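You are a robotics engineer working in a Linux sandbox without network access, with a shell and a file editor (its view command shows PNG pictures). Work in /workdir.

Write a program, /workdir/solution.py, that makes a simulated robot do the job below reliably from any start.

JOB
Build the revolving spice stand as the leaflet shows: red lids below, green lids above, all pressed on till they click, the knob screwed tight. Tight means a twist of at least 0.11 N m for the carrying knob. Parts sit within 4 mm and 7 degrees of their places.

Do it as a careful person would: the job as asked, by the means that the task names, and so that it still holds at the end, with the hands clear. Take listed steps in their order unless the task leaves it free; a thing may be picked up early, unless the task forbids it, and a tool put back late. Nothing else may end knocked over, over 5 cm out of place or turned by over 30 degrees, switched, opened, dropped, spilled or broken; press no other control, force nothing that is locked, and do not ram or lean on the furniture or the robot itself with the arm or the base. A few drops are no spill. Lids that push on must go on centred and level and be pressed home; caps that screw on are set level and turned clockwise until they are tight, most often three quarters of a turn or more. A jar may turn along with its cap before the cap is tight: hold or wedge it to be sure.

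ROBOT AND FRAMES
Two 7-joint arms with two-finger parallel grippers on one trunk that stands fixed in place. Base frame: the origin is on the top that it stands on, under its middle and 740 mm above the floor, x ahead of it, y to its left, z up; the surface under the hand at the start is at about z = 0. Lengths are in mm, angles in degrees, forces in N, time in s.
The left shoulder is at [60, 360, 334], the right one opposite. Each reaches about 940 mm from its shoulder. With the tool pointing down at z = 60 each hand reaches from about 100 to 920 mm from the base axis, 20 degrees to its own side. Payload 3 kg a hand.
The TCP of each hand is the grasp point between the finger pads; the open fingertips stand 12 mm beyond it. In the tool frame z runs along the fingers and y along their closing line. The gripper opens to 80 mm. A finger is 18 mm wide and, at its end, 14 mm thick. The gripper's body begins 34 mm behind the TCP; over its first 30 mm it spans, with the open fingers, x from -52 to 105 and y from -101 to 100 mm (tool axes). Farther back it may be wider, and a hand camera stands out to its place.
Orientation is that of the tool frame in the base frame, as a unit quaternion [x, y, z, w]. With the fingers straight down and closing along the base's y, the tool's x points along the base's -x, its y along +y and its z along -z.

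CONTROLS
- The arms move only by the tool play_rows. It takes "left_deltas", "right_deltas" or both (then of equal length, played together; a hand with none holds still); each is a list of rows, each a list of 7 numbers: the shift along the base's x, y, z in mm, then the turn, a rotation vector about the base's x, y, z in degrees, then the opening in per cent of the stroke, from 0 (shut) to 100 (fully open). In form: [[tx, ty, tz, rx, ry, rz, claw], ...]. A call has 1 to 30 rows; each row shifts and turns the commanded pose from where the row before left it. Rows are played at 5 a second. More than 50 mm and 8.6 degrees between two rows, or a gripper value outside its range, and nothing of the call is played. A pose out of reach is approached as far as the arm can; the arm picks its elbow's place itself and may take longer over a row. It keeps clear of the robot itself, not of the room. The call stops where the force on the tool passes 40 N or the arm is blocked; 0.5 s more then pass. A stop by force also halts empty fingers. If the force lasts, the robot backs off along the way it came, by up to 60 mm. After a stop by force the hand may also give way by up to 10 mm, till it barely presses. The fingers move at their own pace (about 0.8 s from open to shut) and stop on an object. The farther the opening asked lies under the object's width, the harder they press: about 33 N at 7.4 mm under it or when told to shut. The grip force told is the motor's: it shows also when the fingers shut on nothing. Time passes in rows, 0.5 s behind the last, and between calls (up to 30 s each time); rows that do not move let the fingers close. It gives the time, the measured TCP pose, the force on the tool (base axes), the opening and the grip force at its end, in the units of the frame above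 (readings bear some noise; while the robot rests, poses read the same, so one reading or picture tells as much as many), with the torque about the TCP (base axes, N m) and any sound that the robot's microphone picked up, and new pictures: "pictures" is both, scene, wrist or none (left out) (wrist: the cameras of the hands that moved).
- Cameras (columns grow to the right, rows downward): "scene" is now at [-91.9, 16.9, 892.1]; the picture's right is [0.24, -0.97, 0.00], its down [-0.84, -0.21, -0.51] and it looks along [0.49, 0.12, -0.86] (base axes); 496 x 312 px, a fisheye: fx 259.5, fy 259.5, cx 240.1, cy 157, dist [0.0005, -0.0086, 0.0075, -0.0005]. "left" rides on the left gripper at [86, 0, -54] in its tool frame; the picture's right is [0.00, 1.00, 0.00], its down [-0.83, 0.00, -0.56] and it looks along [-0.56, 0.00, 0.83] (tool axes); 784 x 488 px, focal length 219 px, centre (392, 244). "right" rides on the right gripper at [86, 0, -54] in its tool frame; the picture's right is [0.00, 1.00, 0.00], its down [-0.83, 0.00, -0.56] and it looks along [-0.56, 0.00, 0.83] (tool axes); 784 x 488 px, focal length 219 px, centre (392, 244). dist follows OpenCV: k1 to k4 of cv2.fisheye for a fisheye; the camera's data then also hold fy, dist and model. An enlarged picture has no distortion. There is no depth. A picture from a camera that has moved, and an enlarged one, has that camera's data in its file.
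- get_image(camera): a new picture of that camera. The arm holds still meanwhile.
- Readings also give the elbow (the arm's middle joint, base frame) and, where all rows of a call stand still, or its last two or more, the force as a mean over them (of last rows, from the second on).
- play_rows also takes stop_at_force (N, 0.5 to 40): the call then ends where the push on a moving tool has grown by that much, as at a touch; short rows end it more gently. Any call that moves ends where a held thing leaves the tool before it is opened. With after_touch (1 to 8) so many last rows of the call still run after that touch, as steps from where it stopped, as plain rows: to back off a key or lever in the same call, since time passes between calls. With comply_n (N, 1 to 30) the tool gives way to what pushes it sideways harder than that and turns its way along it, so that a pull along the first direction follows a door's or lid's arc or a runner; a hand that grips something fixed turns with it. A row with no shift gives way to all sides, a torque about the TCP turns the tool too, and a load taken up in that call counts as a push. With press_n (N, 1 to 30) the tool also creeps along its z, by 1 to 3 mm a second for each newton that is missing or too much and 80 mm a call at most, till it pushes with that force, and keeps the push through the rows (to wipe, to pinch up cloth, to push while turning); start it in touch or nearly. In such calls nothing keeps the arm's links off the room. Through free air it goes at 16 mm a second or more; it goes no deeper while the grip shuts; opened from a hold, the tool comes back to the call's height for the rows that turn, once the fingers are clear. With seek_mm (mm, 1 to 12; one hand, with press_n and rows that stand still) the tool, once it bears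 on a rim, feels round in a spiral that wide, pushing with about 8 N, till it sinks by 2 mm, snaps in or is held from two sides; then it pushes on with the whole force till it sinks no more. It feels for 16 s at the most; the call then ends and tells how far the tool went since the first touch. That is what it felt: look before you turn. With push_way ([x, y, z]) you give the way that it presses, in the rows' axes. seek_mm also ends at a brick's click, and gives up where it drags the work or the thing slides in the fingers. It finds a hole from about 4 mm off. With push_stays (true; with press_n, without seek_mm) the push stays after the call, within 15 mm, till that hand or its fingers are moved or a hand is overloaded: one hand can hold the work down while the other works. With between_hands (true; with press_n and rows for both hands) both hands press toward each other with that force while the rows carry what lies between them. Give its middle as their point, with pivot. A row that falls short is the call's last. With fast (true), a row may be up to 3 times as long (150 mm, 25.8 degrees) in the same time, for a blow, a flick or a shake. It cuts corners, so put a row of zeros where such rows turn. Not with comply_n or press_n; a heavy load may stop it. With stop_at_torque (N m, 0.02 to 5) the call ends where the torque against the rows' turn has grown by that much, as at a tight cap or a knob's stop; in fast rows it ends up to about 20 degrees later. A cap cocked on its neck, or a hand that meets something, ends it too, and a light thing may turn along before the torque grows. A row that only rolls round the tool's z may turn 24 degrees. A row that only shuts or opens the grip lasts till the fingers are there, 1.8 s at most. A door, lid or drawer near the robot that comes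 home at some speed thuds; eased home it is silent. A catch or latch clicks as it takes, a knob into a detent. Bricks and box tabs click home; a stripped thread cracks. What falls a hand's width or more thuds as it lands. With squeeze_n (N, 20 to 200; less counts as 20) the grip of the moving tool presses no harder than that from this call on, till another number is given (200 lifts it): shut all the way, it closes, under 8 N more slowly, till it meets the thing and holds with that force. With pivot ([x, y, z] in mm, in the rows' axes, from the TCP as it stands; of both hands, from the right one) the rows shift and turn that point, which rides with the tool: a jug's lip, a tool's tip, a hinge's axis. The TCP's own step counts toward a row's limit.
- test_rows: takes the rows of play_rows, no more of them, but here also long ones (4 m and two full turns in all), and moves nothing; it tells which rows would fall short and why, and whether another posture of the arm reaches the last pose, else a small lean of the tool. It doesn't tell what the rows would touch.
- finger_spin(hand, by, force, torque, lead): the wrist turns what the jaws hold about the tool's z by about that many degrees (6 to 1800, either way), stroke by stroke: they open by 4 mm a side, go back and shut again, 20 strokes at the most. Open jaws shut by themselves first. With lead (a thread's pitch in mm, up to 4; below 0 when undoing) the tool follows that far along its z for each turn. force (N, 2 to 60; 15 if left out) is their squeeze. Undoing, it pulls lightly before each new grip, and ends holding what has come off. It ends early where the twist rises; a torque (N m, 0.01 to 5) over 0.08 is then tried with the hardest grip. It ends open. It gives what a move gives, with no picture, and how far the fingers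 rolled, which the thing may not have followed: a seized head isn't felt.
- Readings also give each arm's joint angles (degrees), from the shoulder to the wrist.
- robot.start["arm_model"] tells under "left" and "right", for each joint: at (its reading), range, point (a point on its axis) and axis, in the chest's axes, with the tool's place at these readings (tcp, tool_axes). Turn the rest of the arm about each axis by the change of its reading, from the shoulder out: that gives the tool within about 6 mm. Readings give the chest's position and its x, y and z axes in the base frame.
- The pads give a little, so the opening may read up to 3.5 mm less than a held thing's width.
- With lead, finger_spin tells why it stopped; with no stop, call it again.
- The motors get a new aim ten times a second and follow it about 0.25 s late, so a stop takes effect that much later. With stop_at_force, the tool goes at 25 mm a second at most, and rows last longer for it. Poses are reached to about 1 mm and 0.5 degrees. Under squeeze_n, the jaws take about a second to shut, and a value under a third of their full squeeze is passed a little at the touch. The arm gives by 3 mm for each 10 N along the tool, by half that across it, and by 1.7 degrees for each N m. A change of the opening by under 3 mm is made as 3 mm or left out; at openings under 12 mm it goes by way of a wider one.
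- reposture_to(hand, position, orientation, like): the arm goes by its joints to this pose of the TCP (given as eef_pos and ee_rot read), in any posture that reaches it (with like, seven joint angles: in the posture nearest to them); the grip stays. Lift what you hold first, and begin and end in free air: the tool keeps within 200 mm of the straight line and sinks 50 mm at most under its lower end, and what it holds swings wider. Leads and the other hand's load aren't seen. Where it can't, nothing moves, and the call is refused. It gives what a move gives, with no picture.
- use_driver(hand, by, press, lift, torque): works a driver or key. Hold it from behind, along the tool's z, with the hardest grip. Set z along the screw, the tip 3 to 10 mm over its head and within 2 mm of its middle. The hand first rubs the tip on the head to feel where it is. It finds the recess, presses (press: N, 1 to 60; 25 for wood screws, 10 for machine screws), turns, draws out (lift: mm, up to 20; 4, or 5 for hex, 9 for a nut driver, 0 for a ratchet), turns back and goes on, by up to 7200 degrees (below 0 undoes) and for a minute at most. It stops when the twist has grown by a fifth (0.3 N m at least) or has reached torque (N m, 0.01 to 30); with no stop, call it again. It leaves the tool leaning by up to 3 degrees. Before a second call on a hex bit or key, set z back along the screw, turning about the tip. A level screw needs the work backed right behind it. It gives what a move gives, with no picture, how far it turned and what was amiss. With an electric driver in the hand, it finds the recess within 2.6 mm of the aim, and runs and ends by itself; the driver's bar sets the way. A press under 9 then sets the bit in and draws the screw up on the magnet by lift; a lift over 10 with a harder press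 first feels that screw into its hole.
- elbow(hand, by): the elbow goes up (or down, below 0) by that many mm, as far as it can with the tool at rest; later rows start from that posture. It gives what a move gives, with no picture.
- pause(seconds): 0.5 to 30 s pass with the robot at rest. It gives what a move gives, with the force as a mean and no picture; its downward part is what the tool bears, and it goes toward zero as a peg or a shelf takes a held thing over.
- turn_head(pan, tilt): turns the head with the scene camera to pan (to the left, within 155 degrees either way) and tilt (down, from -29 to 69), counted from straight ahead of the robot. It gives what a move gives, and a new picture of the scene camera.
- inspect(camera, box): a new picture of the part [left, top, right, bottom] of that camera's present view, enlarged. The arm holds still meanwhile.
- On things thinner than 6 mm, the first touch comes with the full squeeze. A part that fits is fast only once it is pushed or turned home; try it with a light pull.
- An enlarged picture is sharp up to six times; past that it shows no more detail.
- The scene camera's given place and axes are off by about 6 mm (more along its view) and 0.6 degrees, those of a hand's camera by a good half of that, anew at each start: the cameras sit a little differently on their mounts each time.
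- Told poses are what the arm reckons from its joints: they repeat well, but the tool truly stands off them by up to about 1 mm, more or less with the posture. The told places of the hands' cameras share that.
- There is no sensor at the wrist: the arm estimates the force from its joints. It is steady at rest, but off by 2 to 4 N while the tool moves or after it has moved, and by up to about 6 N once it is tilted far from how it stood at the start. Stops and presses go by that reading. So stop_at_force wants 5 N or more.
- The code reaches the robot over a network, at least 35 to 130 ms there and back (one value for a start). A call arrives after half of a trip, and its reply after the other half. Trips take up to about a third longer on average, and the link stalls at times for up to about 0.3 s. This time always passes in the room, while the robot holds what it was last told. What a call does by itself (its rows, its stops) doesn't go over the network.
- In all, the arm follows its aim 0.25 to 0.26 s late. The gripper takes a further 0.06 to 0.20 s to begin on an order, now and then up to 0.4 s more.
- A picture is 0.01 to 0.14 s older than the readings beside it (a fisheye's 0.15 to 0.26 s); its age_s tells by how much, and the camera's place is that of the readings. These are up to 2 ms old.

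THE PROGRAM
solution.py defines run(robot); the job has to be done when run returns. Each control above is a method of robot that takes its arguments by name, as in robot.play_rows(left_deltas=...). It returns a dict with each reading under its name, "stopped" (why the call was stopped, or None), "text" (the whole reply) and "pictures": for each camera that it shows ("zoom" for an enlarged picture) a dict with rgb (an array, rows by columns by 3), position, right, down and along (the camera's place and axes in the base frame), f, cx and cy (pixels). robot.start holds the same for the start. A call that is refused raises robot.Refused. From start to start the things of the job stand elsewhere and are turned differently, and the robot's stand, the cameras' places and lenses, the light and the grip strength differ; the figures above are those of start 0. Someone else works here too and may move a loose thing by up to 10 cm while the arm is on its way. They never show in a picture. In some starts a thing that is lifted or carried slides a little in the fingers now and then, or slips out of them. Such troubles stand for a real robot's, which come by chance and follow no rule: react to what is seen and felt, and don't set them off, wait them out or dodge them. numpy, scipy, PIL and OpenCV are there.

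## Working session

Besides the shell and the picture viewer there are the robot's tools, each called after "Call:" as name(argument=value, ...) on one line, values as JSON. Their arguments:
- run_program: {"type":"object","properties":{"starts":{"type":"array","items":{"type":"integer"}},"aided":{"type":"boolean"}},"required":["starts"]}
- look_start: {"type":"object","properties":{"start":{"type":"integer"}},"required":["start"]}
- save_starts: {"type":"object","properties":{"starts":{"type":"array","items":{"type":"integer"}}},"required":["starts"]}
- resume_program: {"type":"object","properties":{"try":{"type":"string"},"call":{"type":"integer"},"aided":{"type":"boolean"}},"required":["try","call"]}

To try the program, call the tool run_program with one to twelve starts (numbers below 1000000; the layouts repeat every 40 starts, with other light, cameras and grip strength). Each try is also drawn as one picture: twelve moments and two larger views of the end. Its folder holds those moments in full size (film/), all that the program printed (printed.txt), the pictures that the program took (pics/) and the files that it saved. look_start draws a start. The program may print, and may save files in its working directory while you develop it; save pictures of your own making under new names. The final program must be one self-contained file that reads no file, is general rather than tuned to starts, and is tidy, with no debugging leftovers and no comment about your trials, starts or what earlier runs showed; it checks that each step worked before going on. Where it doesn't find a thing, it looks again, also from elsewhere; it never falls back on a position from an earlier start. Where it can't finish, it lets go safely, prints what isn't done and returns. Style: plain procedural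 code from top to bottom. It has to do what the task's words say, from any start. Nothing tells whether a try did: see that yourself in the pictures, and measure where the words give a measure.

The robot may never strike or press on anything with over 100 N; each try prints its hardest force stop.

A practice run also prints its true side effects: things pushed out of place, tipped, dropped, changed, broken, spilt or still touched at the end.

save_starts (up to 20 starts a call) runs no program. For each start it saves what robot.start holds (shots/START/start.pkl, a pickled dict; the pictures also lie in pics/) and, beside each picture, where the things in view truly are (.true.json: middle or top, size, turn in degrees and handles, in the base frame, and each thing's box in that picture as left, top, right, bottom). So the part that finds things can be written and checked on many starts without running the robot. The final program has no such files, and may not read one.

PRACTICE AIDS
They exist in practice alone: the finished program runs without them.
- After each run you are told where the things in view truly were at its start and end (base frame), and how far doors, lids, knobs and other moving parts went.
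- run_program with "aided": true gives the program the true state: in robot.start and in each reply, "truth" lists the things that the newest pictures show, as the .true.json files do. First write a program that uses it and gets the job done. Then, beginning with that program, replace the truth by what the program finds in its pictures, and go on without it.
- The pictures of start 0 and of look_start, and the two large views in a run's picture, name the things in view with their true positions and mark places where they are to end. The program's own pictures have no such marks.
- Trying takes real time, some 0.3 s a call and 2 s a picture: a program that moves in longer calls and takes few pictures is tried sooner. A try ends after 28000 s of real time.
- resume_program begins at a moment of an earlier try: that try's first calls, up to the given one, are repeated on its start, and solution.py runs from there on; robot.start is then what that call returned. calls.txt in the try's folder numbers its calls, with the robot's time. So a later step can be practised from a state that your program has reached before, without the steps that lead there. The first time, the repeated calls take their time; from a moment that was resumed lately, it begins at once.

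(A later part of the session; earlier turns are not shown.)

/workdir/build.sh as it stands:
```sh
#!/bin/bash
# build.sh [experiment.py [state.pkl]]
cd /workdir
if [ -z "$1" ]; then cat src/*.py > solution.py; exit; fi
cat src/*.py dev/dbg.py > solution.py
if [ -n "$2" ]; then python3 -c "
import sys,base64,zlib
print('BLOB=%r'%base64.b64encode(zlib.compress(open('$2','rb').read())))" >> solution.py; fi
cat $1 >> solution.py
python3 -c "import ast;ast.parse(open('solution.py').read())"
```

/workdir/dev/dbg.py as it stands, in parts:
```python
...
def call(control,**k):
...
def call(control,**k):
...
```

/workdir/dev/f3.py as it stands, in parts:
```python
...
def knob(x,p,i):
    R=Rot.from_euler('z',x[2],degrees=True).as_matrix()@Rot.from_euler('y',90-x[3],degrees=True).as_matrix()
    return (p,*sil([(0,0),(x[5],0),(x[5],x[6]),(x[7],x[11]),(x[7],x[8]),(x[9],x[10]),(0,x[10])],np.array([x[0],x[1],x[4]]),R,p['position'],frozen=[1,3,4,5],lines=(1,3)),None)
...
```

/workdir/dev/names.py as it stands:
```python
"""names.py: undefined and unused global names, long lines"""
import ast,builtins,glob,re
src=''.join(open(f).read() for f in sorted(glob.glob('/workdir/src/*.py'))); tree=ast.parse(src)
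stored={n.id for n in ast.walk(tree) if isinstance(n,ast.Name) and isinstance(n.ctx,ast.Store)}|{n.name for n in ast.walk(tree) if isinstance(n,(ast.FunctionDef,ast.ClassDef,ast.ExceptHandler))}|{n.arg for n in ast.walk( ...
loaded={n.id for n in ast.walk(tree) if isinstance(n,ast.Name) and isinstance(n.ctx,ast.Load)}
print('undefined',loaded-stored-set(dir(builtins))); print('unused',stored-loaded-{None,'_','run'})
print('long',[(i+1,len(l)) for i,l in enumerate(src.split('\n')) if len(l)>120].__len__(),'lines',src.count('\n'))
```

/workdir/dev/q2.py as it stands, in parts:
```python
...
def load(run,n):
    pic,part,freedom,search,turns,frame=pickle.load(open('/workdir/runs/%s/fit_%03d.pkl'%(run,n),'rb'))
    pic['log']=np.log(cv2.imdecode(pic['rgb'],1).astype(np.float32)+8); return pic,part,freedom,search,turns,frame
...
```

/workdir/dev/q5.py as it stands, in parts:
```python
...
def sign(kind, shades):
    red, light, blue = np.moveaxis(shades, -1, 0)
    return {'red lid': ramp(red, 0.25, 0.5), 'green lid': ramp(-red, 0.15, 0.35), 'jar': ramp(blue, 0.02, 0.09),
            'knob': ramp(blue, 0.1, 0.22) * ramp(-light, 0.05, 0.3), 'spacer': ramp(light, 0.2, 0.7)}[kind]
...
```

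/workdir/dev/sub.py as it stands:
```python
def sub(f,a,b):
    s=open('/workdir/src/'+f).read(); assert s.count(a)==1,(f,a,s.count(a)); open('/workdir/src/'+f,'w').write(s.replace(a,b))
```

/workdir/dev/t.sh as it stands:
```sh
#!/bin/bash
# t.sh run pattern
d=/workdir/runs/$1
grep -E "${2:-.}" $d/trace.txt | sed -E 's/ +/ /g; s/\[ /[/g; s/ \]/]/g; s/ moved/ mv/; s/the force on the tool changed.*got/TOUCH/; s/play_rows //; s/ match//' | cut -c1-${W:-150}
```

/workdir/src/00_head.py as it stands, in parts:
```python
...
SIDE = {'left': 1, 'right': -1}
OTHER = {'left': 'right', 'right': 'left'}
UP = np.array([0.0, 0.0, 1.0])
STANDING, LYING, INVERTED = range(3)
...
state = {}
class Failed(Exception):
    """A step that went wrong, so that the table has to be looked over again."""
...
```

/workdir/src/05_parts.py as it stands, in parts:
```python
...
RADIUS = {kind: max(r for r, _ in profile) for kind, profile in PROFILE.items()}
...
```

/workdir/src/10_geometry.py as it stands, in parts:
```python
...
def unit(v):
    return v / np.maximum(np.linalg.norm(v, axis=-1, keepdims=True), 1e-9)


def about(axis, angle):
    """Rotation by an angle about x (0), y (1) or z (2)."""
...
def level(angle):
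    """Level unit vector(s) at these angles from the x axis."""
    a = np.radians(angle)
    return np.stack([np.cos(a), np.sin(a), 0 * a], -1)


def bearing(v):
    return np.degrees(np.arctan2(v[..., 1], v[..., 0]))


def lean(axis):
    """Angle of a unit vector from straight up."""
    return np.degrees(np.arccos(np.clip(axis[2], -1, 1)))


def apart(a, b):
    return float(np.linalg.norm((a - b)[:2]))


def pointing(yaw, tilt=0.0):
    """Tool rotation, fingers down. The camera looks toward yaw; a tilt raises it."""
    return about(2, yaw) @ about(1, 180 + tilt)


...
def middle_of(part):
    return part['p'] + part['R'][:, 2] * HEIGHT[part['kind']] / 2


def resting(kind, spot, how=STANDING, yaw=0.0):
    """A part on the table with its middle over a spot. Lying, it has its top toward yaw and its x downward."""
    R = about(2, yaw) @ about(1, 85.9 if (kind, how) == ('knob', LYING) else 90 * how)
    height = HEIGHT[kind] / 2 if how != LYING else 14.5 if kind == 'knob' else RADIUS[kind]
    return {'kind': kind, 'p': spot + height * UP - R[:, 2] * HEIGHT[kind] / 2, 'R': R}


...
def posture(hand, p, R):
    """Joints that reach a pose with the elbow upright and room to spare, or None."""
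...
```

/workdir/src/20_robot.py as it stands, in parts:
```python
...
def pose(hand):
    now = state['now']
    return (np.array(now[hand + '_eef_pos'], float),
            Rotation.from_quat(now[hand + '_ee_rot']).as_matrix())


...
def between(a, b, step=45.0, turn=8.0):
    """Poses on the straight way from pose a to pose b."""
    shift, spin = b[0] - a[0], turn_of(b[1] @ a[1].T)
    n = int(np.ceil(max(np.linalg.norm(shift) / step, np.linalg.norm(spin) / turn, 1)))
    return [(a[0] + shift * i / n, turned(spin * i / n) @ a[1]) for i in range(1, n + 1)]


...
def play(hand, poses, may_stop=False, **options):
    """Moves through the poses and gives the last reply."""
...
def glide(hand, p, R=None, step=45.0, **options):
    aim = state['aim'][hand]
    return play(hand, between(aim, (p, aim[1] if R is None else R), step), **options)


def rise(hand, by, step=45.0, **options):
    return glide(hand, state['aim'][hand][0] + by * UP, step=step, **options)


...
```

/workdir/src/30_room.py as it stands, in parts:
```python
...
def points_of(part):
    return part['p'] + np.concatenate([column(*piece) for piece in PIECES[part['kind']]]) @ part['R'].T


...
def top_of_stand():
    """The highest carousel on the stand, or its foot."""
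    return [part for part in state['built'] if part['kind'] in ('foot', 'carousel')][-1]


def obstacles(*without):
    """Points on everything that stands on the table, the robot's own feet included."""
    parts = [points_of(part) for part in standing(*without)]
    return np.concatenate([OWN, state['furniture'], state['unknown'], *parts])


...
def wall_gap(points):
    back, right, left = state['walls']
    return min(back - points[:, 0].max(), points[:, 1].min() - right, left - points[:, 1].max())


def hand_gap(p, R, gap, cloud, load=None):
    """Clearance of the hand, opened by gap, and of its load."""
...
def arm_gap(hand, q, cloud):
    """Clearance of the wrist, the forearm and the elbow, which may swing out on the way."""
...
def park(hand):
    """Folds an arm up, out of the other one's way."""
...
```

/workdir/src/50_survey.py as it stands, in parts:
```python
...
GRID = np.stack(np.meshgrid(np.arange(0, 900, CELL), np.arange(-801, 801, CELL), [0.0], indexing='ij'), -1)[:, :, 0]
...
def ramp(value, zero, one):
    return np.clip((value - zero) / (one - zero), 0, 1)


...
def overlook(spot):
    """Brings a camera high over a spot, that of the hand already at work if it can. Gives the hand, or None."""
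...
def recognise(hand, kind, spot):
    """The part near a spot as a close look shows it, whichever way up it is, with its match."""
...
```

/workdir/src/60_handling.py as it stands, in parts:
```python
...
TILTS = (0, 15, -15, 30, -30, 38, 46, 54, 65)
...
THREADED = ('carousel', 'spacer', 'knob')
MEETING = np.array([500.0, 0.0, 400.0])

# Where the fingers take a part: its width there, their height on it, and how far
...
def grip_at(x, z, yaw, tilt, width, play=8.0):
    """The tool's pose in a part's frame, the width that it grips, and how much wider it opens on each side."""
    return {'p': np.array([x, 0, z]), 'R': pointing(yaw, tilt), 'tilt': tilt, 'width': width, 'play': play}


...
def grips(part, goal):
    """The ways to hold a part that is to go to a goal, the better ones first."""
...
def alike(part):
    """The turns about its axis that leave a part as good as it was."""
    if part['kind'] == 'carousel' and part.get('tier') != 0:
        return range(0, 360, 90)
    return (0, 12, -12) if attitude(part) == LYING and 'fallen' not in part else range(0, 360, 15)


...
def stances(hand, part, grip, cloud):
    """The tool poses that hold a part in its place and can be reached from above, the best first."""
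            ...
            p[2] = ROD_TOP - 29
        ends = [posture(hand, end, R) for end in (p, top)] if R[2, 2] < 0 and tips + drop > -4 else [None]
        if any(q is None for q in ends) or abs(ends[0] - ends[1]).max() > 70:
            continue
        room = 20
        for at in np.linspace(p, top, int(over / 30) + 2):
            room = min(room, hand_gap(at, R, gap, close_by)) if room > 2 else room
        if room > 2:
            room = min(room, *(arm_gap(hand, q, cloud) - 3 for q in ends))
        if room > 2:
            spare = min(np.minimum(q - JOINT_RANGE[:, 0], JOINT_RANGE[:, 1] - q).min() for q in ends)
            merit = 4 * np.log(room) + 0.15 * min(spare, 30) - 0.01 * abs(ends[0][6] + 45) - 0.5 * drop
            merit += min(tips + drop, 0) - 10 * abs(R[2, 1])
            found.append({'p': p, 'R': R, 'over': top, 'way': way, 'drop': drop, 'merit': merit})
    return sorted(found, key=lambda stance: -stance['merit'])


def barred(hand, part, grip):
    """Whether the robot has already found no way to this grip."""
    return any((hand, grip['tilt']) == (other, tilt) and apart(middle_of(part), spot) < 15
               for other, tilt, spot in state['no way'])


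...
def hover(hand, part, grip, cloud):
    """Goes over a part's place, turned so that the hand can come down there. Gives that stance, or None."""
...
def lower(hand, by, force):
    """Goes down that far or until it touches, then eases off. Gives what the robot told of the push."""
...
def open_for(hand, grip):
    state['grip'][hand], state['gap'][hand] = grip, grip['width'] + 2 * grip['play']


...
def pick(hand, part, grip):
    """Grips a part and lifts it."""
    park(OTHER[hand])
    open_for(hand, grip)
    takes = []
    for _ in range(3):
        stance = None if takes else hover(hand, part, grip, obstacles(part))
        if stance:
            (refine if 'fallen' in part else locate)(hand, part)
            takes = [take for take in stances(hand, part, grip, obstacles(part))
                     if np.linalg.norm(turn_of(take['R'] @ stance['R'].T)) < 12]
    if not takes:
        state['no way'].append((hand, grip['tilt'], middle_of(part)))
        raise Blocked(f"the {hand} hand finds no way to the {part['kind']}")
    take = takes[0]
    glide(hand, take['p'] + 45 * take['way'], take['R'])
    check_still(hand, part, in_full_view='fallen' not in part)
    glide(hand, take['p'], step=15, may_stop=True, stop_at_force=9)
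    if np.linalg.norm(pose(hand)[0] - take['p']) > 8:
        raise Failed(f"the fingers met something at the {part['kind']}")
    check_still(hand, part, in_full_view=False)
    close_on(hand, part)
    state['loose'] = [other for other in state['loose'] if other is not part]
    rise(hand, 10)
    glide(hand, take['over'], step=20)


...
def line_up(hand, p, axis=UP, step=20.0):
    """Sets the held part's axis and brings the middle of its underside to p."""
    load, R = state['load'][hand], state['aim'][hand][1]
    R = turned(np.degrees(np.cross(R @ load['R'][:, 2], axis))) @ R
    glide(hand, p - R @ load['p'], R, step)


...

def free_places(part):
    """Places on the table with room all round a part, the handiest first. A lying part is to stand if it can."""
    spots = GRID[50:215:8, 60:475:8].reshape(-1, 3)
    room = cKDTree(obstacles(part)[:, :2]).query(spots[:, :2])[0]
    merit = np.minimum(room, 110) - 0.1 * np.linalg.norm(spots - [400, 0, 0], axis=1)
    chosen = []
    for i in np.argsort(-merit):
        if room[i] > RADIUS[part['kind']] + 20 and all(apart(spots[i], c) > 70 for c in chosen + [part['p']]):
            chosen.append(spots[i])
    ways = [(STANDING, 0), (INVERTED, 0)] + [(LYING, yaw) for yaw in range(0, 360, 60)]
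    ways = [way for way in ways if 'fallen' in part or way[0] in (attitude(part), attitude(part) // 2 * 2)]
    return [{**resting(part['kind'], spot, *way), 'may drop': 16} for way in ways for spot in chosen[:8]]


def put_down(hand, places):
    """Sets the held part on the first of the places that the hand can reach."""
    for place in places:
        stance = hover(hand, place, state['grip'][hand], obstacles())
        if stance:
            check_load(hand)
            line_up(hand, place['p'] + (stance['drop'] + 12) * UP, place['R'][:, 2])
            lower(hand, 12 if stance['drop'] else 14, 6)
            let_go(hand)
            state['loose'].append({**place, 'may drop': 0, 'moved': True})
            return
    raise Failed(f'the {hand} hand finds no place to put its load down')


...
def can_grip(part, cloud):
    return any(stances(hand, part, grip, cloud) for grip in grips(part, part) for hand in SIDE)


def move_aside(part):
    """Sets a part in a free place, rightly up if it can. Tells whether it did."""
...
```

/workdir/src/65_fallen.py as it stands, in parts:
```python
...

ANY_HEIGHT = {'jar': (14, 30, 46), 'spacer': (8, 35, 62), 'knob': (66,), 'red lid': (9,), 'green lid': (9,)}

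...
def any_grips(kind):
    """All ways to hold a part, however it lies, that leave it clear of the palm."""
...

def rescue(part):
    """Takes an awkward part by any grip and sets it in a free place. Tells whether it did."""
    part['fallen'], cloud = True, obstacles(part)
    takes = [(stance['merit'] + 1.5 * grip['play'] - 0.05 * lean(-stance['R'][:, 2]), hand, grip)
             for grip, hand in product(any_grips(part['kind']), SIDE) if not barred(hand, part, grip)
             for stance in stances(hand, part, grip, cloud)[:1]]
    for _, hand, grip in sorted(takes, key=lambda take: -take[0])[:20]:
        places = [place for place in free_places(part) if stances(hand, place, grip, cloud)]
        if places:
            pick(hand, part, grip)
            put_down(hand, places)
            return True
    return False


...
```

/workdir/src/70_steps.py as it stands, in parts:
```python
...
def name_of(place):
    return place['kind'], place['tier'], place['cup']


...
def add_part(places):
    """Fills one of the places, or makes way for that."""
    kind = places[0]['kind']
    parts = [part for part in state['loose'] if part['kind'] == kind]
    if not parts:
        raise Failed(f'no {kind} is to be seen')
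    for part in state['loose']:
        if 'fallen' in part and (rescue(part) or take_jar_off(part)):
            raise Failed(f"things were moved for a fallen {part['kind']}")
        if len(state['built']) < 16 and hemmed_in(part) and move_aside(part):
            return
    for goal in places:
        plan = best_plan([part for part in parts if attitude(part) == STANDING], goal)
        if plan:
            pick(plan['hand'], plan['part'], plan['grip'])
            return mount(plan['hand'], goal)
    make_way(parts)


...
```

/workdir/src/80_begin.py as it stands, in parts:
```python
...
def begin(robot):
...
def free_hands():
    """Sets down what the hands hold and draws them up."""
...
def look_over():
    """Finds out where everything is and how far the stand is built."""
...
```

```bash
cd /workdir/dev && python3 - <<'E'
from sub import sub
s=open('/workdir/src/65_fallen.py').read()
s=s[:s.index('def rescue(part):')]+'''def any_takes(part, cloud):
    """The hands and grips that can take an awkward part, the best first."""
    takes = [(stance['merit'] + 1.5 * grip['play'] - 0.05 * lean(-stance['R'][:, 2]), hand, grip)
             for grip, hand in product(any_grips(part['kind']), SIDE) if not barred(hand, part, grip)
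             for stance in stances(hand, {**part, 'fallen': True}, grip, cloud)[:1]]
    return [take[1:] for take in sorted(takes, key=lambda take: -take[0])]


def rescue(part):
    """Takes an awkward part by any grip and sets it in a free place. Tells whether it did."""
    cloud = obstacles(part)
    takes = any_takes(part, cloud)[:20]
    everywhere = free_places({**part, 'fallen': True}) if takes else []
    for hand, grip in takes:
        places = [place for place in everywhere if stances(hand, place, grip, cloud)]
        if places:
            part['fallen'] = True
            pick(hand, part, grip)
            put_down(hand, places)
            return True
    return False


def ways_out(part, cloud):
    """Level directions in which a part can slide into the open, the best first."""
    tree, body = cKDTree(cloud), points_of(part)
    found = []
    for way in level(np.arange(0, 360, 15.0)):
        rooms = [tree.query(body + far * way)[0].min() for far in np.linspace(0, DRAG, 7)]
        if min(rooms[1:]) > min(rooms[0] - 1, 8) and wall_gap(body + DRAG * way) > 20:
            off_middle = apart(middle_of(part) + DRAG * way, MEETING - [100, 0, 0])
            found.append((min(rooms[-1], 70) + 50 * abs(way @ part['R'][:, 2]) - 0.2 * off_middle, way))
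    return [way for _, way in sorted(found, key=lambda one: -one[0])]


def drag(part):
    """Presses the shut fingertips on a part that cannot be gripped and draws it out. Tells whether it did."""
    cloud, body = obstacles(part), points_of(part)
    for way in ways_out(part, cloud)[:6] if body[:, 2].min() < 10 else ():
        top = body[body[:, 2] > body[:, 2].max() - 2]
        spot = {'kind': part['kind'], 'p': top.mean(0) + 0.6 * (top[(top @ way).argmax()] - top.mean(0)), 'R': np.eye(3)}
        passed = np.concatenate([cloud - far * way for far in np.linspace(0, DRAG, 3)])
        for tilt, hand in product(TILTS, SIDE):
            R = pointing(0, tilt)
            grip = {**grip_at(0, 0, 0, tilt, 0, 1), 'p': R @ [9 * np.sign(tilt), 0, -12]}
            if stances(hand, spot, grip, passed):
                park(OTHER[hand])
                open_for(hand, grip)
                stance = hover(hand, spot, grip, passed)
                if stance:
                    glide(hand, stance['p'] + 12 * UP, step=15, stop_at_force=9)
                    lower(hand, 30, 6)
                    p, R = state['aim'][hand]
                    poses = [(p, R)] * 5 + between((p, R), (p + DRAG * way, R), 6)
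                    play(hand, poses, may_stop=True, press_n=8, push_way=[0, 0, -1])
                    rise(hand, 60, 20)
                    return True
    return False


def take_jar_off(fallen):
    """Takes the nearest open jar off the stand if such jars keep the hands from a fallen part. Tells whether it did."""
    built, loose, tier = state['built'], state['loose'], top_of_stand()['tier']
    lidded = [part['cup'] for part in built if part['kind'].endswith('lid') and part['tier'] == tier]
    jars = [part for part in built if name_of(part)[:2] == ('jar', tier) and part['cup'] not in lidded]
    jars.sort(key=lambda jar: apart(jar['p'], middle_of(fallen)))
    for jar in jars if jars and any_takes(fallen, obstacles(fallen, *jars)) else ():
        part = {'kind': 'jar', 'p': jar['p'], 'R': jar['R']}
        state['built'], state['loose'] = [other for other in built if other is not jar], loose + [part]
        if move_aside(part):
            return True
    state['built'], state['loose'] = built, loose
    return False


def make_way(wanted):
    """Rights or moves one of the wanted parts so that it can be gripped, or else one of their neighbours."""
    def distance(part):
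        return min((apart(middle_of(part), middle_of(other)) - RADIUS[part['kind']] for other in crowded), default=999)

    if any(move_aside(part) for part in wanted):
        return
    crowded = [part for part in wanted if can_grip(part, obstacles(*state['loose']))]
    neighbours = [part for part in sorted(state['loose'], key=distance) if distance(part) < 150 and 'moved' not in part]
    if any(move_aside(part) for part in neighbours) or any(rescue(part) for part in wanted):
        return
    kind = wanted[0]['kind']
    raise Failed(f'a {kind} had to be drawn out' if any(drag(part) for part in wanted) else f'no {kind} is in reach')
'''
s=s.replace("ANY_HEIGHT = {","DRAG = 90.0\nANY_HEIGHT = {",1)
open('/workdir/src/65_fallen.py','w').write(s)
sub('70_steps.py',"(rescue(part) or take_jar_off(part))","(rescue(part) or drag(part) or take_jar_off(part))")
# wrist uncertainty near the straight wrist
sub('60_handling.py',"room = min(room, *(arm_gap(hand, q, cloud) - 3 for q in ends))","room = min(room, *(arm_gap(hand, q, cloud) - 3 - 22 * ramp(abs(q[5]), 35, 10) for q in ends))")
sub('60_handling.py',"""    if np.linalg.norm(pose(hand)[0] - take['p']) > 8:
""","""    if np.linalg.norm(pose(hand)[0] - take['p']) > 8:
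        state['no way'].append((hand, grip['tilt'], middle_of(part)))
""")
sub('60_handling.py',"""            line_up(hand, place['p'] + (stance['drop'] + 12) * UP, place['R'][:, 2])
            lower(hand, 12 if stance['drop'] else 14, 6)
""","""            line_up(hand, place['p'] + (stance['drop'] + 30) * UP, place['R'][:, 2])
            lower(hand, 30 if stance['drop'] else 32, 6)
""")
sub('60_handling.py',"""    spots = GRID[50:215:8, 60:475:8].reshape(-1, 3)
""","""    spots = GRID[74:215:8, 60:475:8].reshape(-1, 3)
""")
sub('60_handling.py',"""    chosen = []
    for i in np.argsort(-merit):
        if room[i] > RADIUS[part['kind']] + 20 and all(apart(spots[i], c) > 70 for c in chosen + [part['p']]):
            chosen.append(spots[i])
""","""    chosen = []
    for i in np.argsort(-merit):
        if room[i] > RADIUS[part['kind']] + 20 and all(apart(spots[i], c) > 70 for c in chosen + [part['p']]):
            chosen.append(spots[i])
    chosen = sorted(chosen[:12], key=lambda spot: not handy(resting(part['kind'], spot), cloud))
""")
sub('60_handling.py',"""    room = cKDTree(obstacles(part)[:, :2]).query(spots[:, :2])[0]
""","""    cloud = obstacles(part)
    room = cKDTree(cloud[:, :2]).query(spots[:, :2])[0]
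""")
sub('60_handling.py','def free_places(part):','''def handy(part, cloud):
    """Whether a part can be taken from straight above."""
    return any(stances(hand, part, grips(part, part)[0], cloud) for hand in SIDE)


def free_places(part):''')
E
python3 names.py; cat > q12.py <<'E'
from q2 import *
import q2
k=pickle.load(open(max(glob.glob('/workdir/runs/041_start42/failed_*.pkl'),key=lambda f:int(f.split('_')[-1][:-4])),'rb'))[0]
state.clear(); state.update(k); state['loose']=[]; cloud=obstacles()
class Got(Exception): pass
def hv(hand,spot,grip,passed): raise Got('%s%d'%(hand[0],grip['tilt']))
q2.hover=hv; q2.park=lambda h:0
for kind,how,rs in (('green lid',STANDING,(92,104,116)),('jar',LYING,(106,118)),('knob',LYING,(95,110))):
  for r in rs:
    row=[]; t=time.time()
    for a in range(0,360,45):
        part=resting(kind,state['axis']+r*level(a),how,a+90)
        try: drag(part); row.append('.')
        except Got as e: row.append(str(e))
    print(kind,r,row,'%.0fs'%(time.time()-t),flush=True)
E
python3 q12.py
```

```text
undefined set()
unused set()
long 9 lines 1793
green lid 92 ['l54', 'l54', 'l54', 'l54', '.', 'l54', 'l54', 'l54'] 16s
green lid 104 ['l-30', 'l-30', 'l-30', 'l46', '.', 'l46', 'l-30', 'l-30'] 12s
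green lid 116 ['l-30', 'l-30', 'l-30', 'r-30', '.', 'l-30', 'l-30', 'l-30'] 12s
jar 106 ['l-30', 'l30', 'l30', 'l46', '.', 'l30', 'l-30', 'l-30'] 13s
jar 118 ['l30', 'l30', 'l30', 'r30', 'r30', 'l30', 'l30', 'l30'] 7s
knob 95 ['l46', 'l46', 'l46', '.', '.', 'l54', 'l-30', 'l65'] 20s
knob 110 ['l-30', 'l-30', 'l-30', 'r46', '.', 'l-30', 'l-30', 'l-30'] 12s
```

```bash
cd /workdir/dev && cat > q13.py <<'E'
from q2 import *
k=pickle.load(open(max(glob.glob('/workdir/runs/041_start42/failed_*.pkl'),key=lambda f:int(f.split('_')[-1][:-4])),'rb'))[0]
state.clear(); state.update(k); state['loose']=[]; cloud=obstacles()
part=resting('green lid',state['axis']+104*level(180))
print([int(bearing(w)) for w in ways_out(part,cloud)])
top=middle_of(part)+[-12,0,9]
for tilt in (-35,-30,-22,30,46,54,65):
  R0=pointing(0,tilt); gp=R0@[9*np.sign(tilt),0,-12]
  for turn in range(0,360,15):
    F=about(2,turn); p,R=top+F@gp,F@R0; g=hand_gap(p,R,2,cloud)
    if g>2:
        out=[]
        for h in SIDE:
            qs=[posture(h,e,R) for e in (p,p+75*UP)]
            out.append('-' if any(q is None for q in qs) else '%d(q6 %d)'%(min(arm_gap(h,q,cloud) for q in qs),qs[0][5]))
        print(tilt,turn,'gap %.0f'%g,out)
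E
python3 q13.py
```

```text
[-135, -120, -149, -165, 180, 135, 165, 150, 119, -105, 105, -90, 90, -75, 75, 59]
-35 0 gap 3 ['-', '-']
-35 15 gap 3 ['-', '-']
-35 30 gap 3 ['-', '-']
-35 45 gap 3 ['-', '-']
-35 315 gap 3 ['-', '-']
-35 330 gap 3 ['-', '-']
-35 345 gap 3 ['-', '-']
-30 0 gap 14 ['-', '-']
-30 15 gap 14 ['-', '-']
-30 30 gap 14 ['-', '-39(q6 -28)']
-30 45 gap 6 ['-', '-']
-30 315 gap 6 ['-', '-']
-30 330 gap 14 ['-', '-']
-30 345 gap 14 ['-', '-']
-22 0 gap 9 ['-', '-']
-22 15 gap 6 ['-', '-']
-22 30 gap 5 ['-', '-22(q6 -17)']
-22 330 gap 4 ['-', '-']
-22 345 gap 6 ['-5(q6 -26)', '-']
46 120 gap 3 ['-', '20(q6 68)']
46 135 gap 5 ['-', '8(q6 62)']
46 150 gap 4 ['-', '-6(q6 55)']
46 165 gap 6 ['-', '-5(q6 50)']
46 180 gap 3 ['57(q6 44)', '20(q6 44)']
46 210 gap 3 ['30(q6 49)', '-']
46 225 gap 5 ['9(q6 52)', '-']
54 120 gap 10 ['-', '2(q6 77)']
54 135 gap 15 ['-', '-6(q6 70)']
54 150 gap 15 ['-', '-15(q6 64)']
54 165 gap 15 ['-', '-23(q6 58)']
54 225 gap 15 ['-11(q6 61)', '-']
54 240 gap 4 ['-1(q6 65)', '-']
```

```bash
cd /workdir/dev && python3 - <<'E'
from sub import sub
sub('65_fallen.py','''    """Level directions in which a part can slide into the open, the best first."""
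    tree, body = cKDTree(cloud), points_of(part)
    found = []
    for way in level(np.arange(0, 360, 15.0)):
        rooms = [tree.query(body + far * way)[0].min() for far in np.linspace(0, DRAG, 7)]
        if min(rooms[1:]) > min(rooms[0] - 1, 8) and wall_gap(body + DRAG * way) > 20:
            off_middle = apart(middle_of(part) + DRAG * way, MEETING - [100, 0, 0])
            found.append((min(rooms[-1], 70) + 50 * abs(way @ part['R'][:, 2]) - 0.2 * off_middle, way))
    return [way for _, way in sorted(found, key=lambda one: -one[0])]
''','''    """Level shifts by which a part can slide into the open, the best first."""
    tree, body = cKDTree(cloud), points_of(part)
    found = []
    for far, way in product((90, 45), level(np.arange(0, 360, 20.0))):
        rooms = [tree.query(body + step * way)[0].min() for step in np.linspace(0, far, 7)]
        if min(rooms[1:]) > min(rooms[0] - 1, 8) and rooms[-1] > min(rooms[0] + 10, 60) and wall_gap(body + far * way) > 20:
            off_middle = apart(middle_of(part) + far * way, MIDDLE)
            found.append((min(rooms[-1], 70) + 50 * abs(way @ part['R'][:, 2]) - 0.2 * off_middle, far * way))
    return [shift for _, shift in sorted(found, key=lambda one: -one[0])]
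''')
sub('65_fallen.py',"for way in ways_out(part, cloud)[:6] if","for shift in ways_out(part, cloud) if")
sub('65_fallen.py',"(top @ way).argmax()","(top @ shift).argmax()")
sub('65_fallen.py',"[cloud - far * way for far in np.linspace(0, DRAG, 3)]","[cloud, cloud - shift / 2, cloud - shift]")
sub('65_fallen.py',"(p + DRAG * way, R)","(p + shift, R)")
sub('65_fallen.py',"DRAG = 90.0\n","")
sub('60_handling.py',"np.linalg.norm(spots - [400, 0, 0], axis=1)","np.linalg.norm(spots - MIDDLE, axis=1)")
sub('60_handling.py',"MEETING = np.array([500.0, 0.0, 400.0])\n","MIDDLE = np.array([400.0, 0.0, 0.0])\nMEETING = np.array([500.0, 0.0, 400.0])\n")
E
python3 q12.py; ls ../runs/041_start42/failed* | tr '\n' ' '; cat res.sh
```

```text
green lid 92 ['l54', 'l54', 'l54', 'l54', '.', 'l54', 'l54', 'l54'] 25s
green lid 104 ['l-30', 'r38', 'l-30', 'l46', '.', 'l46', 'l-30', 'l-30'] 27s
green lid 116 ['l-30', 'l-30', 'l-30', 'r-30', '.', 'l-30', 'l-30', 'l-30'] 28s
jar 106 ['l-30', 'l-30', 'l30', 'l46', '.', 'l38', 'l-30', 'l-30'] 24s
jar 118 ['l30', 'l30', 'l30', 'r30', 'r30', 'l30', 'l30', 'l30'] 7s
knob 95 ['l46', 'l65', 'l46', '.', 'l54', 'l54', 'l-30', 'l65'] 32s
knob 110 ['l-30', 'l-30', 'l-30', 'r46', 'l46', 'l-30', 'l-30', 'l-30'] 11s
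../runs/041_start42/failed_1085.pkl ../runs/041_start42/failed_1140.pkl ../runs/041_start42/failed_1189.pkl ../runs/041_start42/failed_1237.pkl ../runs/041_start42/failed_1285.pkl ../runs/041_start42/failed_1332.pkl ../runs/041_start42/failed_1380.pkl ../runs/041_start42/failed_1428.pkl ../runs/041_start42/failed_200.pkl ../runs/041_start42/failed_439.pkl ../runs/041_start42/failed_907.pkl #!/bin/bash
# res.sh [extra.py] run/state.pkl ... : solution that goes on from whichever saved state fits the resumed moment
cd /workdir
X=dev/none.py; if [[ $1 == *.py ]]; then X=$1; shift; fi
cat src/*.py dev/dbg.py > solution.py
python3 - "$@" >> solution.py <<'P'
import sys,base64,zlib,pickle
b=[]
for a in sys.argv[1:]:
    raw=open('/workdir/runs/'+a,'rb').read(); now=pickle.loads(raw)[0]['_now']
    b.append((list(now['left_eef_pos'])+list(now['right_eef_pos']),base64.b64encode(zlib.compress(raw))))
print('BLOBS=%r'%b)
print('''
def begin(robot):
    here=np.array(list(robot.start['left_eef_pos'])+list(robot.start['right_eef_pos']))
    d,blob=min((np.linalg.norm(here-p),blob) for p,blob in BLOBS)
    if d<8: load_state(robot,blob); state['quiet']=True
    else: print('NO STATE FITS',d)
''')
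P
cat $X >> solution.py
python3 -c "import ast;ast.parse(open('solution.py').read())"
```

```bash
cd /workdir/dev && python3 - <<'E'
s=open('/workdir/src/65_fallen.py').read()
s=s[:s.index('def drag(part):')]+'''def drag(part):
    """Presses the shut fingertips on a part that cannot be gripped and draws it out. Tells whether it did."""
    cloud, body = obstacles(part), points_of(part)
    top = body[body[:, 2] > body[:, 2].max() - 2]
    freest = top[cKDTree(cloud).query(top)[0].argmax()]
    spot = {'kind': part['kind'], 'p': 0.7 * freest + 0.3 * top.mean(0), 'R': np.eye(3)}
    tips = [{**grip_at(0, 0, 0, tilt, 0, 1), 'p': pointing(0, tilt) @ [9 * np.sign(tilt), 0, -12]} for tilt in TILTS]
    touches = [(hand, grip) for grip, hand in product(tips, SIDE) if stances(hand, spot, grip, cloud)]
    for shift, (hand, grip) in product(ways_out(part, cloud) if body[:, 2].min() < 10 else (), touches):
        passed = np.concatenate([cloud, cloud - shift / 2, cloud - shift])
        if not stances(hand, spot, grip, passed):
            continue
        park(OTHER[hand])
        open_for(hand, grip)
        stance = hover(hand, spot, grip, passed)
        if stance:
            glide(hand, stance['p'] + 12 * stance['way'], step=15, stop_at_force=9)
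            lower(hand, 30, 6)
            p, R = state['aim'][hand]
            play(hand, [(p, R)] * 5 + between((p, R), (p + shift, R), 6), may_stop=True, press_n=8, push_way=[0, 0, -1])
            rise(hand, 15)
            return True
    return False


'''+s[s.index('def take_jar_off(fallen):'):]
open('/workdir/src/65_fallen.py','w').write(s)
E
python3 q12.py; cd ..; dev/res.sh 041_start42/failed_1140.pkl 041_start58/failed_1594.pkl 041_start44/failed_1392.pkl 040_start53/failed_1370.pkl
```

```text
green lid 92 ['l54', 'l54', 'l54', 'l54', '.', 'l54', 'l54', 'l54'] 6s
green lid 104 ['l-30', 'r38', 'l-30', 'l46', '.', 'l38', 'l-30', 'l-30'] 7s
green lid 116 ['l-30', 'l-30', 'l-30', 'r-30', '.', 'l-30', 'l-30', 'r-15'] 9s
jar 106 ['l-30', 'l-30', 'l30', 'l65', '.', 'l38', 'l30', 'l-30'] 8s
jar 118 ['l-15', 'l-15', 'l-15', 'r30', '.', 'l30', 'r-15', 'l-15'] 8s
knob 95 ['l46', 'l54', 'l46', '.', 'l54', 'l46', 'l-30', 'l54'] 8s
knob 110 ['l-30', 'l-30', 'l-30', 'l65', 'l46', 'l-30', 'l-30', 'l-30'] 7s
```

```bash
cd /workdir/dev && cat > q13.py <<'E'
from q2 import *
k=pickle.load(open('/workdir/runs/041_start42/failed_1140.pkl','rb'))[0]
state.clear(); state.update(k); part=[p for p in state['loose'] if p['kind']=='green lid'][0]; cloud=obstacles(part); body=points_of(part)
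print([(p['kind'],p['p'].round()) for p in state['loose']],len(state['unknown']))
top = body[body[:, 2] > body[:, 2].max() - 2]; freest = top[cKDTree(cloud).query(top)[0].argmax()]
spot = {'kind': part['kind'], 'p': 0.7 * freest + 0.3 * top.mean(0), 'R': np.eye(3)}; print(spot['p']-part['p'])
for tilt in TILTS:
  g={**grip_at(0, 0, 0, tilt, 0, 1), 'p': pointing(0, tilt) @ [9 * np.sign(tilt), 0, -12]}
  for h in SIDE:
    s=stances(h,spot,g,cloud)
    if s: print(tilt,h,[(round(x['merit'],1),int(bearing(x['R'][:,2]))) for x in s], [(int(np.linalg.norm(sh)),int(bearing(sh))) for sh in ways_out(part,cloud) if stances(h,spot,g,np.concatenate([cloud,cloud-sh/2,cloud-sh]))])
print([(int(np.linalg.norm(sh)),int(bearing(sh))) for sh in ways_out(part,cloud)])
for turn in (120,135,150,165,180,195,210,225):
  for tilt in (46,54):
    F=about(2,turn); R0=pointing(0,tilt); p,R=spot['p']+F@R0@[9,0,-12],F@R0; way=unit(0.3*UP-R[:,2])
    print(turn,tilt,[int(hand_gap(p+d*way,R,2,cloud)) for d in (0,25,50,75)],[[None if q is None else int(arm_gap(h,q,cloud)) for d in (0,40,75) for q in [posture(h,p+d*way,R)]] for h in SIDE])
E
python3 q13.py
```

```text
[('green lid', array([254.,  66.,  -0.])), ('knob', array([ 372., -150.,   11.]))] 0
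[-15.87  -0.01  18.  ]
[(89, -140), (90, -120), (90, -160), (90, 180), (90, 140), (90, 160), (89, 119), (90, -100), (45, 180), (45, -160), (45, 160), (44, -140), (90, 100), (45, 140), (90, -80), (45, -120), (44, 119), (45, -100), (90, 80), (45, 100)]
120 46 [4, 11, -9, -19] [[None, None, None], [21, 13, 5]]
120 54 [12, 9, -11, -29] [[None, None, None], [1, -3, -19]]
135 46 [8, 12, -10, -20] [[None, None, None], [10, -5, -17]]
135 54 [14, 10, -12, -31] [[None, None, None], [-2, -18, -31]]
150 46 [7, 23, 14, 8] [[None, None, None], [0, -17, -25]]
150 54 [14, 22, 6, 1] [[None, None, None], [-12, -32, -49]]
165 46 [8, 21, 30, 25] [[None, None, 25], [2, -24, -46]]
165 54 [14, 30, 22, 8] [[None, None, -10], [-18, -46, -53]]
180 46 [0, -8, -14, -20] [[53, 34, 19], [19, -1, -20]]
180 54 [-11, -18, -23, -25] [[20, -3, -22], [-5, -29, -48]]
195 46 [-9, -18, -28, -39] [[43, 19, 0], [32, 16, 0]]
195 54 [-23, -36, -39, -42] [[13, -12, -34], [7, -12, -34]]
210 46 [0, -6, -14, -20] [[36, 9, -13], [None, None, None]]
210 54 [-11, -18, -24, -26] [[10, -18, -42], [None, None, None]]
225 46 [8, 21, 17, 7] [[16, -9, -32], [None, None, None]]
225 54 [14, 16, 3, -4] [[-6, -34, -55], [None, None, None]]
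```

```bash
cd /workdir && cat > dev/x_drag.py <<'E'
def run(robot):
    global TILTS
    begin(robot); look_over(); all_tilts=TILTS
    lids=[p for p in state['loose'] if p['kind'].endswith('lid')]; knob=[p for p in state['loose'] if p['kind']=='knob']
    lids.sort(key=lambda p:apart(p['p'],MIDDLE))
    for part,tilt in ((lids[0],-30),(lids[1],46),(knob[0],-30),(lids[2],0)):
        TILTS=(tilt,); m=middle_of(part); want=ways_out(part,obstacles(part))[:1]
        try: ok=drag(part)
        except Failed as e: ok=e
        TILTS=all_tilts
        hand=min(SIDE,key=lambda h:pose(h)[0][2]); free_hands(); hand=overlook(m*[1,1,0])
        t=call('get_image',camera=hand)['truth']; t=[x for x in t if part['kind'].split()[-1] in x['name']]
        t=min(t,key=lambda x:np.linalg.norm(m+(want[0] if want else 0)/2-x['centre']))
        print(part['kind'],tilt,ok,'best shift',[w.round() for w in want],'moved',(t['centre']-m).round(),'tilt',t.get('tilt'))
        part['p']=part['p']+(t['centre']-m)*[1,1,0]
E
./build.sh dev/x_drag.py
```

```text
(no output)
```

Call:
run_program(starts=[42,47], aided=true)

```text
start 42: the program crashed; ended at 227 s after 183 calls; force stops 0; side effects: none; picture: runs/042_start42/film.png
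truly, at the start (base frame, mm): spice stand foot middle [359.0, 66.0, 81.0], turned -9.0 degrees; jar carousel middle [483.0, 268.0, 15.0], turned -89.0 degrees; spice jar middle [222.0, 469.0, 34.0], turned -95.0 degrees; spice jar middle [348.0, 210.0, 34.0], turned 175.0 degrees; spice jar middle [306.0, 346.0, 34.0], turned 166.0 degrees; spice jar middle [497.0, 461.0, 34.0], turned -19.0 degrees; jar carousel middle [659.0, -108.0, 15.0], turned -109.0 degrees; spice jar middle [493.0, -170.0, 34.0], turned -64.0 degrees; spice jar middle [333.0, -414.0, 34.0], turned 71.0 degrees; spice jar middle [516.0, -342.0, 34.0], turned 128.0 degrees; spice jar middle [450.0, -436.0, 34.0], turned 79.0 degrees; spacer tube middle [553.0, 401.0, 35.0], turned -120.0 degrees; jar lid middle [544.0, 42.0, 9.0], turned -7.0 degrees; jar lid middle [100.0, 37.0, 9.0], turned 68.0 degrees; jar lid middle [126.0, 199.0, 9.0], turned -4.0 degrees; jar lid middle [292.0, -188.0, 9.0], turned -68.0 degrees
truly, at the end (base frame, mm): spice stand foot middle [359.0, 66.0, 81.0], turned -9.0 degrees; jar carousel middle [483.0, 268.0, 15.0], turned -89.0 degrees; spice jar middle [222.0, 469.0, 34.0], turned -95.0 degrees; spice jar middle [348.0, 210.0, 34.0], turned 175.0 degrees; spice jar middle [306.0, 346.0, 34.0], turned 166.0 degrees; spice jar middle [497.0, 461.0, 34.0], turned -19.0 degrees; jar carousel middle [659.0, -108.0, 15.0], turned -109.0 degrees; spice jar middle [493.0, -170.0, 34.0], turned -64.0 degrees; spice jar middle [333.0, -414.0, 34.0], turned 71.0 degrees; spice jar middle [516.0, -342.0, 34.0], turned 128.0 degrees; spice jar middle [450.0, -436.0, 34.0], turned 79.0 degrees; spacer tube middle [553.0, 401.0, 35.0], turned -120.0 degrees;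 jar lid middle [503.0, -27.0, 9.0], turned -6.0 degrees; jar lid middle [100.0, 37.0, 9.0], turned 68.0 degrees; jar lid middle [126.0, 199.0, 9.0], turned -4.0 degrees; jar lid middle [292.0, -188.0, 9.0], turned -68.0 degrees
red lid -30 True best shift [array([-45., -78.,   0.])] moved [-42. -70.   0.] tilt 0
green lid 46 True best shift [array([ -8., -44.,   0.])] moved [-116.  -66.    0.] tilt 0
Traceback (most recent call last):
  File "solution.py", line 1894, in run
    t=min(t,key=lambda x:np.linalg.norm(m+(want[0] if want else 0)/2-x['centre']))
ValueError: min() iterable argument is empty

start 47: the program crashed; ended at 254 s after 196 calls; force stops 0; side effects: none; picture: runs/042_start47/film.png
truly, at the start (base frame, mm): spice stand foot middle [397.0, 173.0, 81.0], turned -103.0 degrees; jar carousel middle [485.0, 360.0, 15.0], turned -90.0 degrees; spice jar middle [373.0, 534.0, 34.0], turned -59.0 degrees; spice jar middle [310.0, 636.0, 34.0], turned -63.0 degrees; spice jar middle [529.0, 647.0, 34.0], turned 74.0 degrees; jar carousel middle [520.0, -41.0, 15.0], turned -100.0 degrees; spice jar middle [69.0, 94.0, 34.0], turned -168.0 degrees; spice jar middle [158.0, -93.0, 34.0], turned 79.0 degrees; spice jar middle [551.0, 97.0, 34.0], turned -14.0 degrees; spice jar middle [499.0, -224.0, 34.0], turned -131.0 degrees; spacer tube middle [541.0, 188.0, 35.0], turned 65.0 degrees; jar lid middle [264.0, 189.0, 9.0], turned -43.0 degrees; jar lid middle [240.0, -51.0, 9.0], turned 25.0 degrees; jar lid middle [487.0, 530.0, 9.0], turned 26.0 degrees; jar lid middle [364.0, -32.0, 9.0], turned -13.0 degrees; jar lid middle [407.0, -316.0, 9.0], turned -118.0 degrees
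truly, at the end (base frame, mm): spice stand foot middle [397.0, 173.0, 81.0], turned -103.0 degrees; jar carousel middle [485.0, 360.0, 15.0], turned -90.0 degrees; spice jar middle [373.0, 534.0, 34.0], turned -59.0 degrees; spice jar middle [188.0, 460.0, 34.0], turned -167.0 degrees; spice jar middle [310.0, 636.0, 34.0], turned -63.0 degrees; spice jar middle [529.0, 647.0, 34.0], turned 74.0 degrees; jar carousel middle [520.0, -41.0, 15.0], turned -100.0 degrees; spice jar middle [69.0, 94.0, 34.0], turned -168.0 degrees; spice jar middle [158.0, -93.0, 34.0], turned 79.0 degrees; spice jar middle [551.0, 97.0, 34.0], turned -14.0 degrees; spice jar middle [499.0, -224.0, 34.0], turned -131.0 degrees; spacer tube middle [541.0, 188.0, 35.0], turned 65.0 degrees; jar lid middle [264.0, 189.0, 9.0], turned -43.0 degrees; jar lid middle [240.0, -51.0, 9.0], turned 25.0 degrees; jar lid middle [487.0, 530.0, 9.0], turned 26.0 degrees; jar lid middle [360.0, -21.0, 9.0], turned -12.0 degrees
red lid -30 True best shift [array([-8., 44.,  0.])] moved [-6. 11.  0.] tilt 0
red lid 46 True best shift [array([ 8., 44.,  0.])] moved [-1. -0.  0.] tilt 0
Traceback (most recent call last):
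  File "solution.py", line 1894, in run
    t=min(t,key=lambda x:np.linalg.norm(m+(want[0] if want else 0)/2-x['centre']))
ValueError: min() iterable argument is empty
```

```bash
cd /workdir && for s in 42 47; do W=290 dev/t.sh 042_start$s 'stop_at_force|press_n|FAILED' | tail -9 | sed 's/stop_at_force/saf/; s/push_way.*\]}/}/' ; done
```

```text
[158 t=188] left {'saf': 9} p [528.0, 38.3, 45.4] F [2.2, -1.2, 0.4] T [0.03, 0.2, 0.03] open 1.6 | 
[159 t=189] left {'saf': 6} p [527.7, 38.7, 33.4] F [1.7, -1.4, 0.4] T [0.11, 0.16, -0.08] open 1.6 | stopped in row 4 (left hand): TOUCH
[160 t=194] left {'press_n': 8, '} p [484.9, -39.4, 33.0] F [4.2, 3.2, 8.6] T [0.11, 0.41, -0.16] open 2.0 | 
[172 t=214] left {'saf': 9} p [209.7, 97.3, 42.5] F [-2.1, 0.4, 0.7] T [-0.22, -0.21, -0.02] open 1.6 | 
[173 t=215] left {'saf': 6} p [209.5, 97.6, 32.9] F [-1.7, -0.8, 0.5] T [0.04, -0.25, 0.0] open 1.6 | stopped in row 4 (left hand): TOUCH
[174 t=218] left {'press_n': 8, '} p [201.6, 53.6, 23.4] F [-0.4, 0.6, -2.3] T [0.07, 0.01, 0.15] open 1.6 | 
[162 t=196] left {'saf': 9} p [353.9, -18.5, 44.3] F [0.9, 0.2, 2.6] T [-0.08, -0.1, 0.05] open 2.2 | 
[163 t=198] left {'saf': 6} p [355.2, -18.7, 32.9] F [-2.3, -0.2, 1.2] T [0.01, -0.33, 0.03] open 2.2 | stopped in row 4 (left hand): TOUCH
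[164 t=201] left {'press_n': 8, '} p [347.0, 25.4, 26.5] F [-1.2, -0.8, 1.3] T [0.01, -0.18, -0.24] open 2.2 | 
[174 t=217] left {'saf': 9} p [255.6, -30.9, 42.4] F [2.0, 0.0, 0.4] T [-0.05, -0.01, -0.06] open 2.2 | 
[175 t=219] left {'saf': 6} p [256.1, -31.0, 32.4] F [-0.2, -0.3, 0.5] T [-0.02, -0.23, 0.06] open 2.2 | stopped in row 4 (left hand): TOUCH
[176 t=222] left {'press_n': 8, '} p [263.0, 13.1, 16.2] F [1.0, 0.2, 0.3] T [-0.07, -0.1, -0.01] open 2.2 | 
[186 t=238] left {'saf': 9} p [147.5, 102.0, 59.0] F [0.0, 1.4, 1.0] T [-0.13, 0.11, 0.05] open 2.2 | 
[187 t=239] left {'saf': 6} p [147.1, 102.1, 46.7] F [-0.5, -0.4, 3.3] T [-0.11, -0.01, -0.18] open 2.2 | stopped in row 4 (left hand): TOUCH
[188 t=242] left {'press_n': 8, '} p [189.4, 86.8, 46.3] F [-3.2, 0.8, 8.5] T [-0.13, -0.06, -0.28] open 2.4 | 
```

```bash
cd /workdir/dev && cp ../src/65_fallen.py /workdir/tmp/65_drag.py && python3 - <<'E'
from sub import sub
s=open('/workdir/src/65_fallen.py').read()
s=s[:s.index('def drag(part):')]+'''def push(part):
    """Pushes a part that cannot be gripped into the open, with the shut fingertips. Tells whether it did."""
    cloud, body = obstacles(part), points_of(part)
    for shift in ways_out(part, cloud) if body[:, 2].min() < 10 else ():
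        way, middle = unit(shift), middle_of(part) * [1, 1, 0]
        behind = middle + (((body - middle) @ way).min() - 20) * way + 11 * UP
        spot = {'kind': part['kind'], 'p': behind, 'R': about(2, bearing(way)), 'square': True}
        passed = np.concatenate([body, cloud, cloud - shift / 2, cloud - shift])
        for tilt, hand in product(TILTS, SIDE):
            grip = {**grip_at(0, 0, 0, tilt, 0, 1), 'p': pointing(0, tilt) @ [9 * np.sign(tilt), 0, -12]}
            if stances(hand, spot, grip, passed):
                park(OTHER[hand])
                open_for(hand, grip)
                stance = hover(hand, spot, grip, passed)
                if stance:
                    glide(hand, stance['p'], step=15, stop_at_force=9)
                    glide(hand, stance['p'] + shift, step=5, stop_at_force=9)
                    return True
    return False


'''+s[s.index('def take_jar_off(fallen):'):]
s=s.replace("f'a {kind} had to be drawn out' if any(drag(part)","f'a {kind} had to be pushed out' if any(push(part)")
open('/workdir/src/65_fallen.py','w').write(s)
sub('70_steps.py',"or drag(part) or","or push(part) or")
sub('60_handling.py',"""    if part['kind'] == 'carousel' and part.get('tier') != 0:
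        return range(0, 360, 90)""","""    if 'square' in part or part['kind'] == 'carousel' and part.get('tier') != 0:
        return range(0, 360, 90)""")
E
sed -i 's/drag(part)/push(part)/' q12.py; python3 q12.py
```

```text
green lid 92 ['.', '.', '.', '.', '.', '.', '.', '.'] 31s
green lid 104 ['.', 'l54', 'l54', '.', '.', '.', 'l54', 'l54'] 29s
green lid 116 ['.', 'l-30', 'l-30', '.', '.', 'l54', 'l54', 'l-30'] 20s
jar 106 ['.', '.', '.', '.', '.', '.', '.', '.'] 31s
jar 118 ['.', '.', '.', '.', '.', '.', '.', '.'] 29s
knob 95 ['.', '.', '.', '.', '.', '.', '.', '.'] 29s
knob 110 ['l-30', 'l-30', 'l54', '.', '.', '.', 'l54', 'l-30'] 18s
```

```bash
cd /workdir/dev && cp /workdir/tmp/65_drag.py ../src/65_fallen.py && python3 - <<'E'
from sub import sub
sub('70_steps.py',"or push(part) or","or drag(part) or")
sub('60_handling.py',"'square' in part or ","")
sub('65_fallen.py',"0.7 * freest + 0.3 * top.mean(0)","0.35 * freest + 0.65 * top.mean(0)")
sub('65_fallen.py',"""            glide(hand, stance['p'] + 12 * stance['way'], step=15, stop_at_force=9)
            lower(hand, 30, 6)
""","""            glide(hand, stance['p'] + 5 * UP, step=15, may_stop=True, stop_at_force=9)
            lower(hand, 20, 6)
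""")
E
sed -i 's/push(part)/drag(part)/' q12.py; python3 q12.py; cd ..; python3 - <<'E'
s=open('dev/x_drag.py').read()
s=s[:s.index("        hand=min(SIDE")]+'''        free_hands(); hand=overlook(m*[1,1,0]); seen=recognise(hand,part['kind'],m*[1,1,0]+(want[0] if want else 0)*0.8)
        print(part['kind'],tilt,ok,'best shift',[w.round() for w in want],'moved',(middle_of(seen)-m).round(),'%.2f'%seen['match'])
        part.update(seen)
'''
s=s.replace("(lids[2],0))","(lids[2],54),(lids[3],-15))")
open('dev/x_drag.py','w').write(s)
E
./build.sh dev/x_drag.py
```

```text
green lid 92 ['l54', 'l54', 'l54', '.', '.', 'l54', 'l54', 'l54'] 5s
green lid 104 ['l46', 'l46', 'l-30', 'l54', '.', 'l46', 'l46', 'l-30'] 5s
green lid 116 ['l-30', 'l-30', 'l-30', 'r-30', '.', 'l-30', 'l-30', 'l-30'] 6s
jar 106 ['l38', 'l38', 'l38', 'l54', '.', 'l38', 'l38', 'l38'] 7s
jar 118 ['l30', 'l30', 'l30', 'r30', '.', 'l30', 'l30', 'l30'] 7s
knob 95 ['l46', 'l54', 'l46', 'r54', '.', 'l54', 'l46', 'l54'] 9s
knob 110 ['l-30', 'l-30', 'l-30', 'l65', 'l54', 'l-30', 'l-30', 'l-30'] 6s
```

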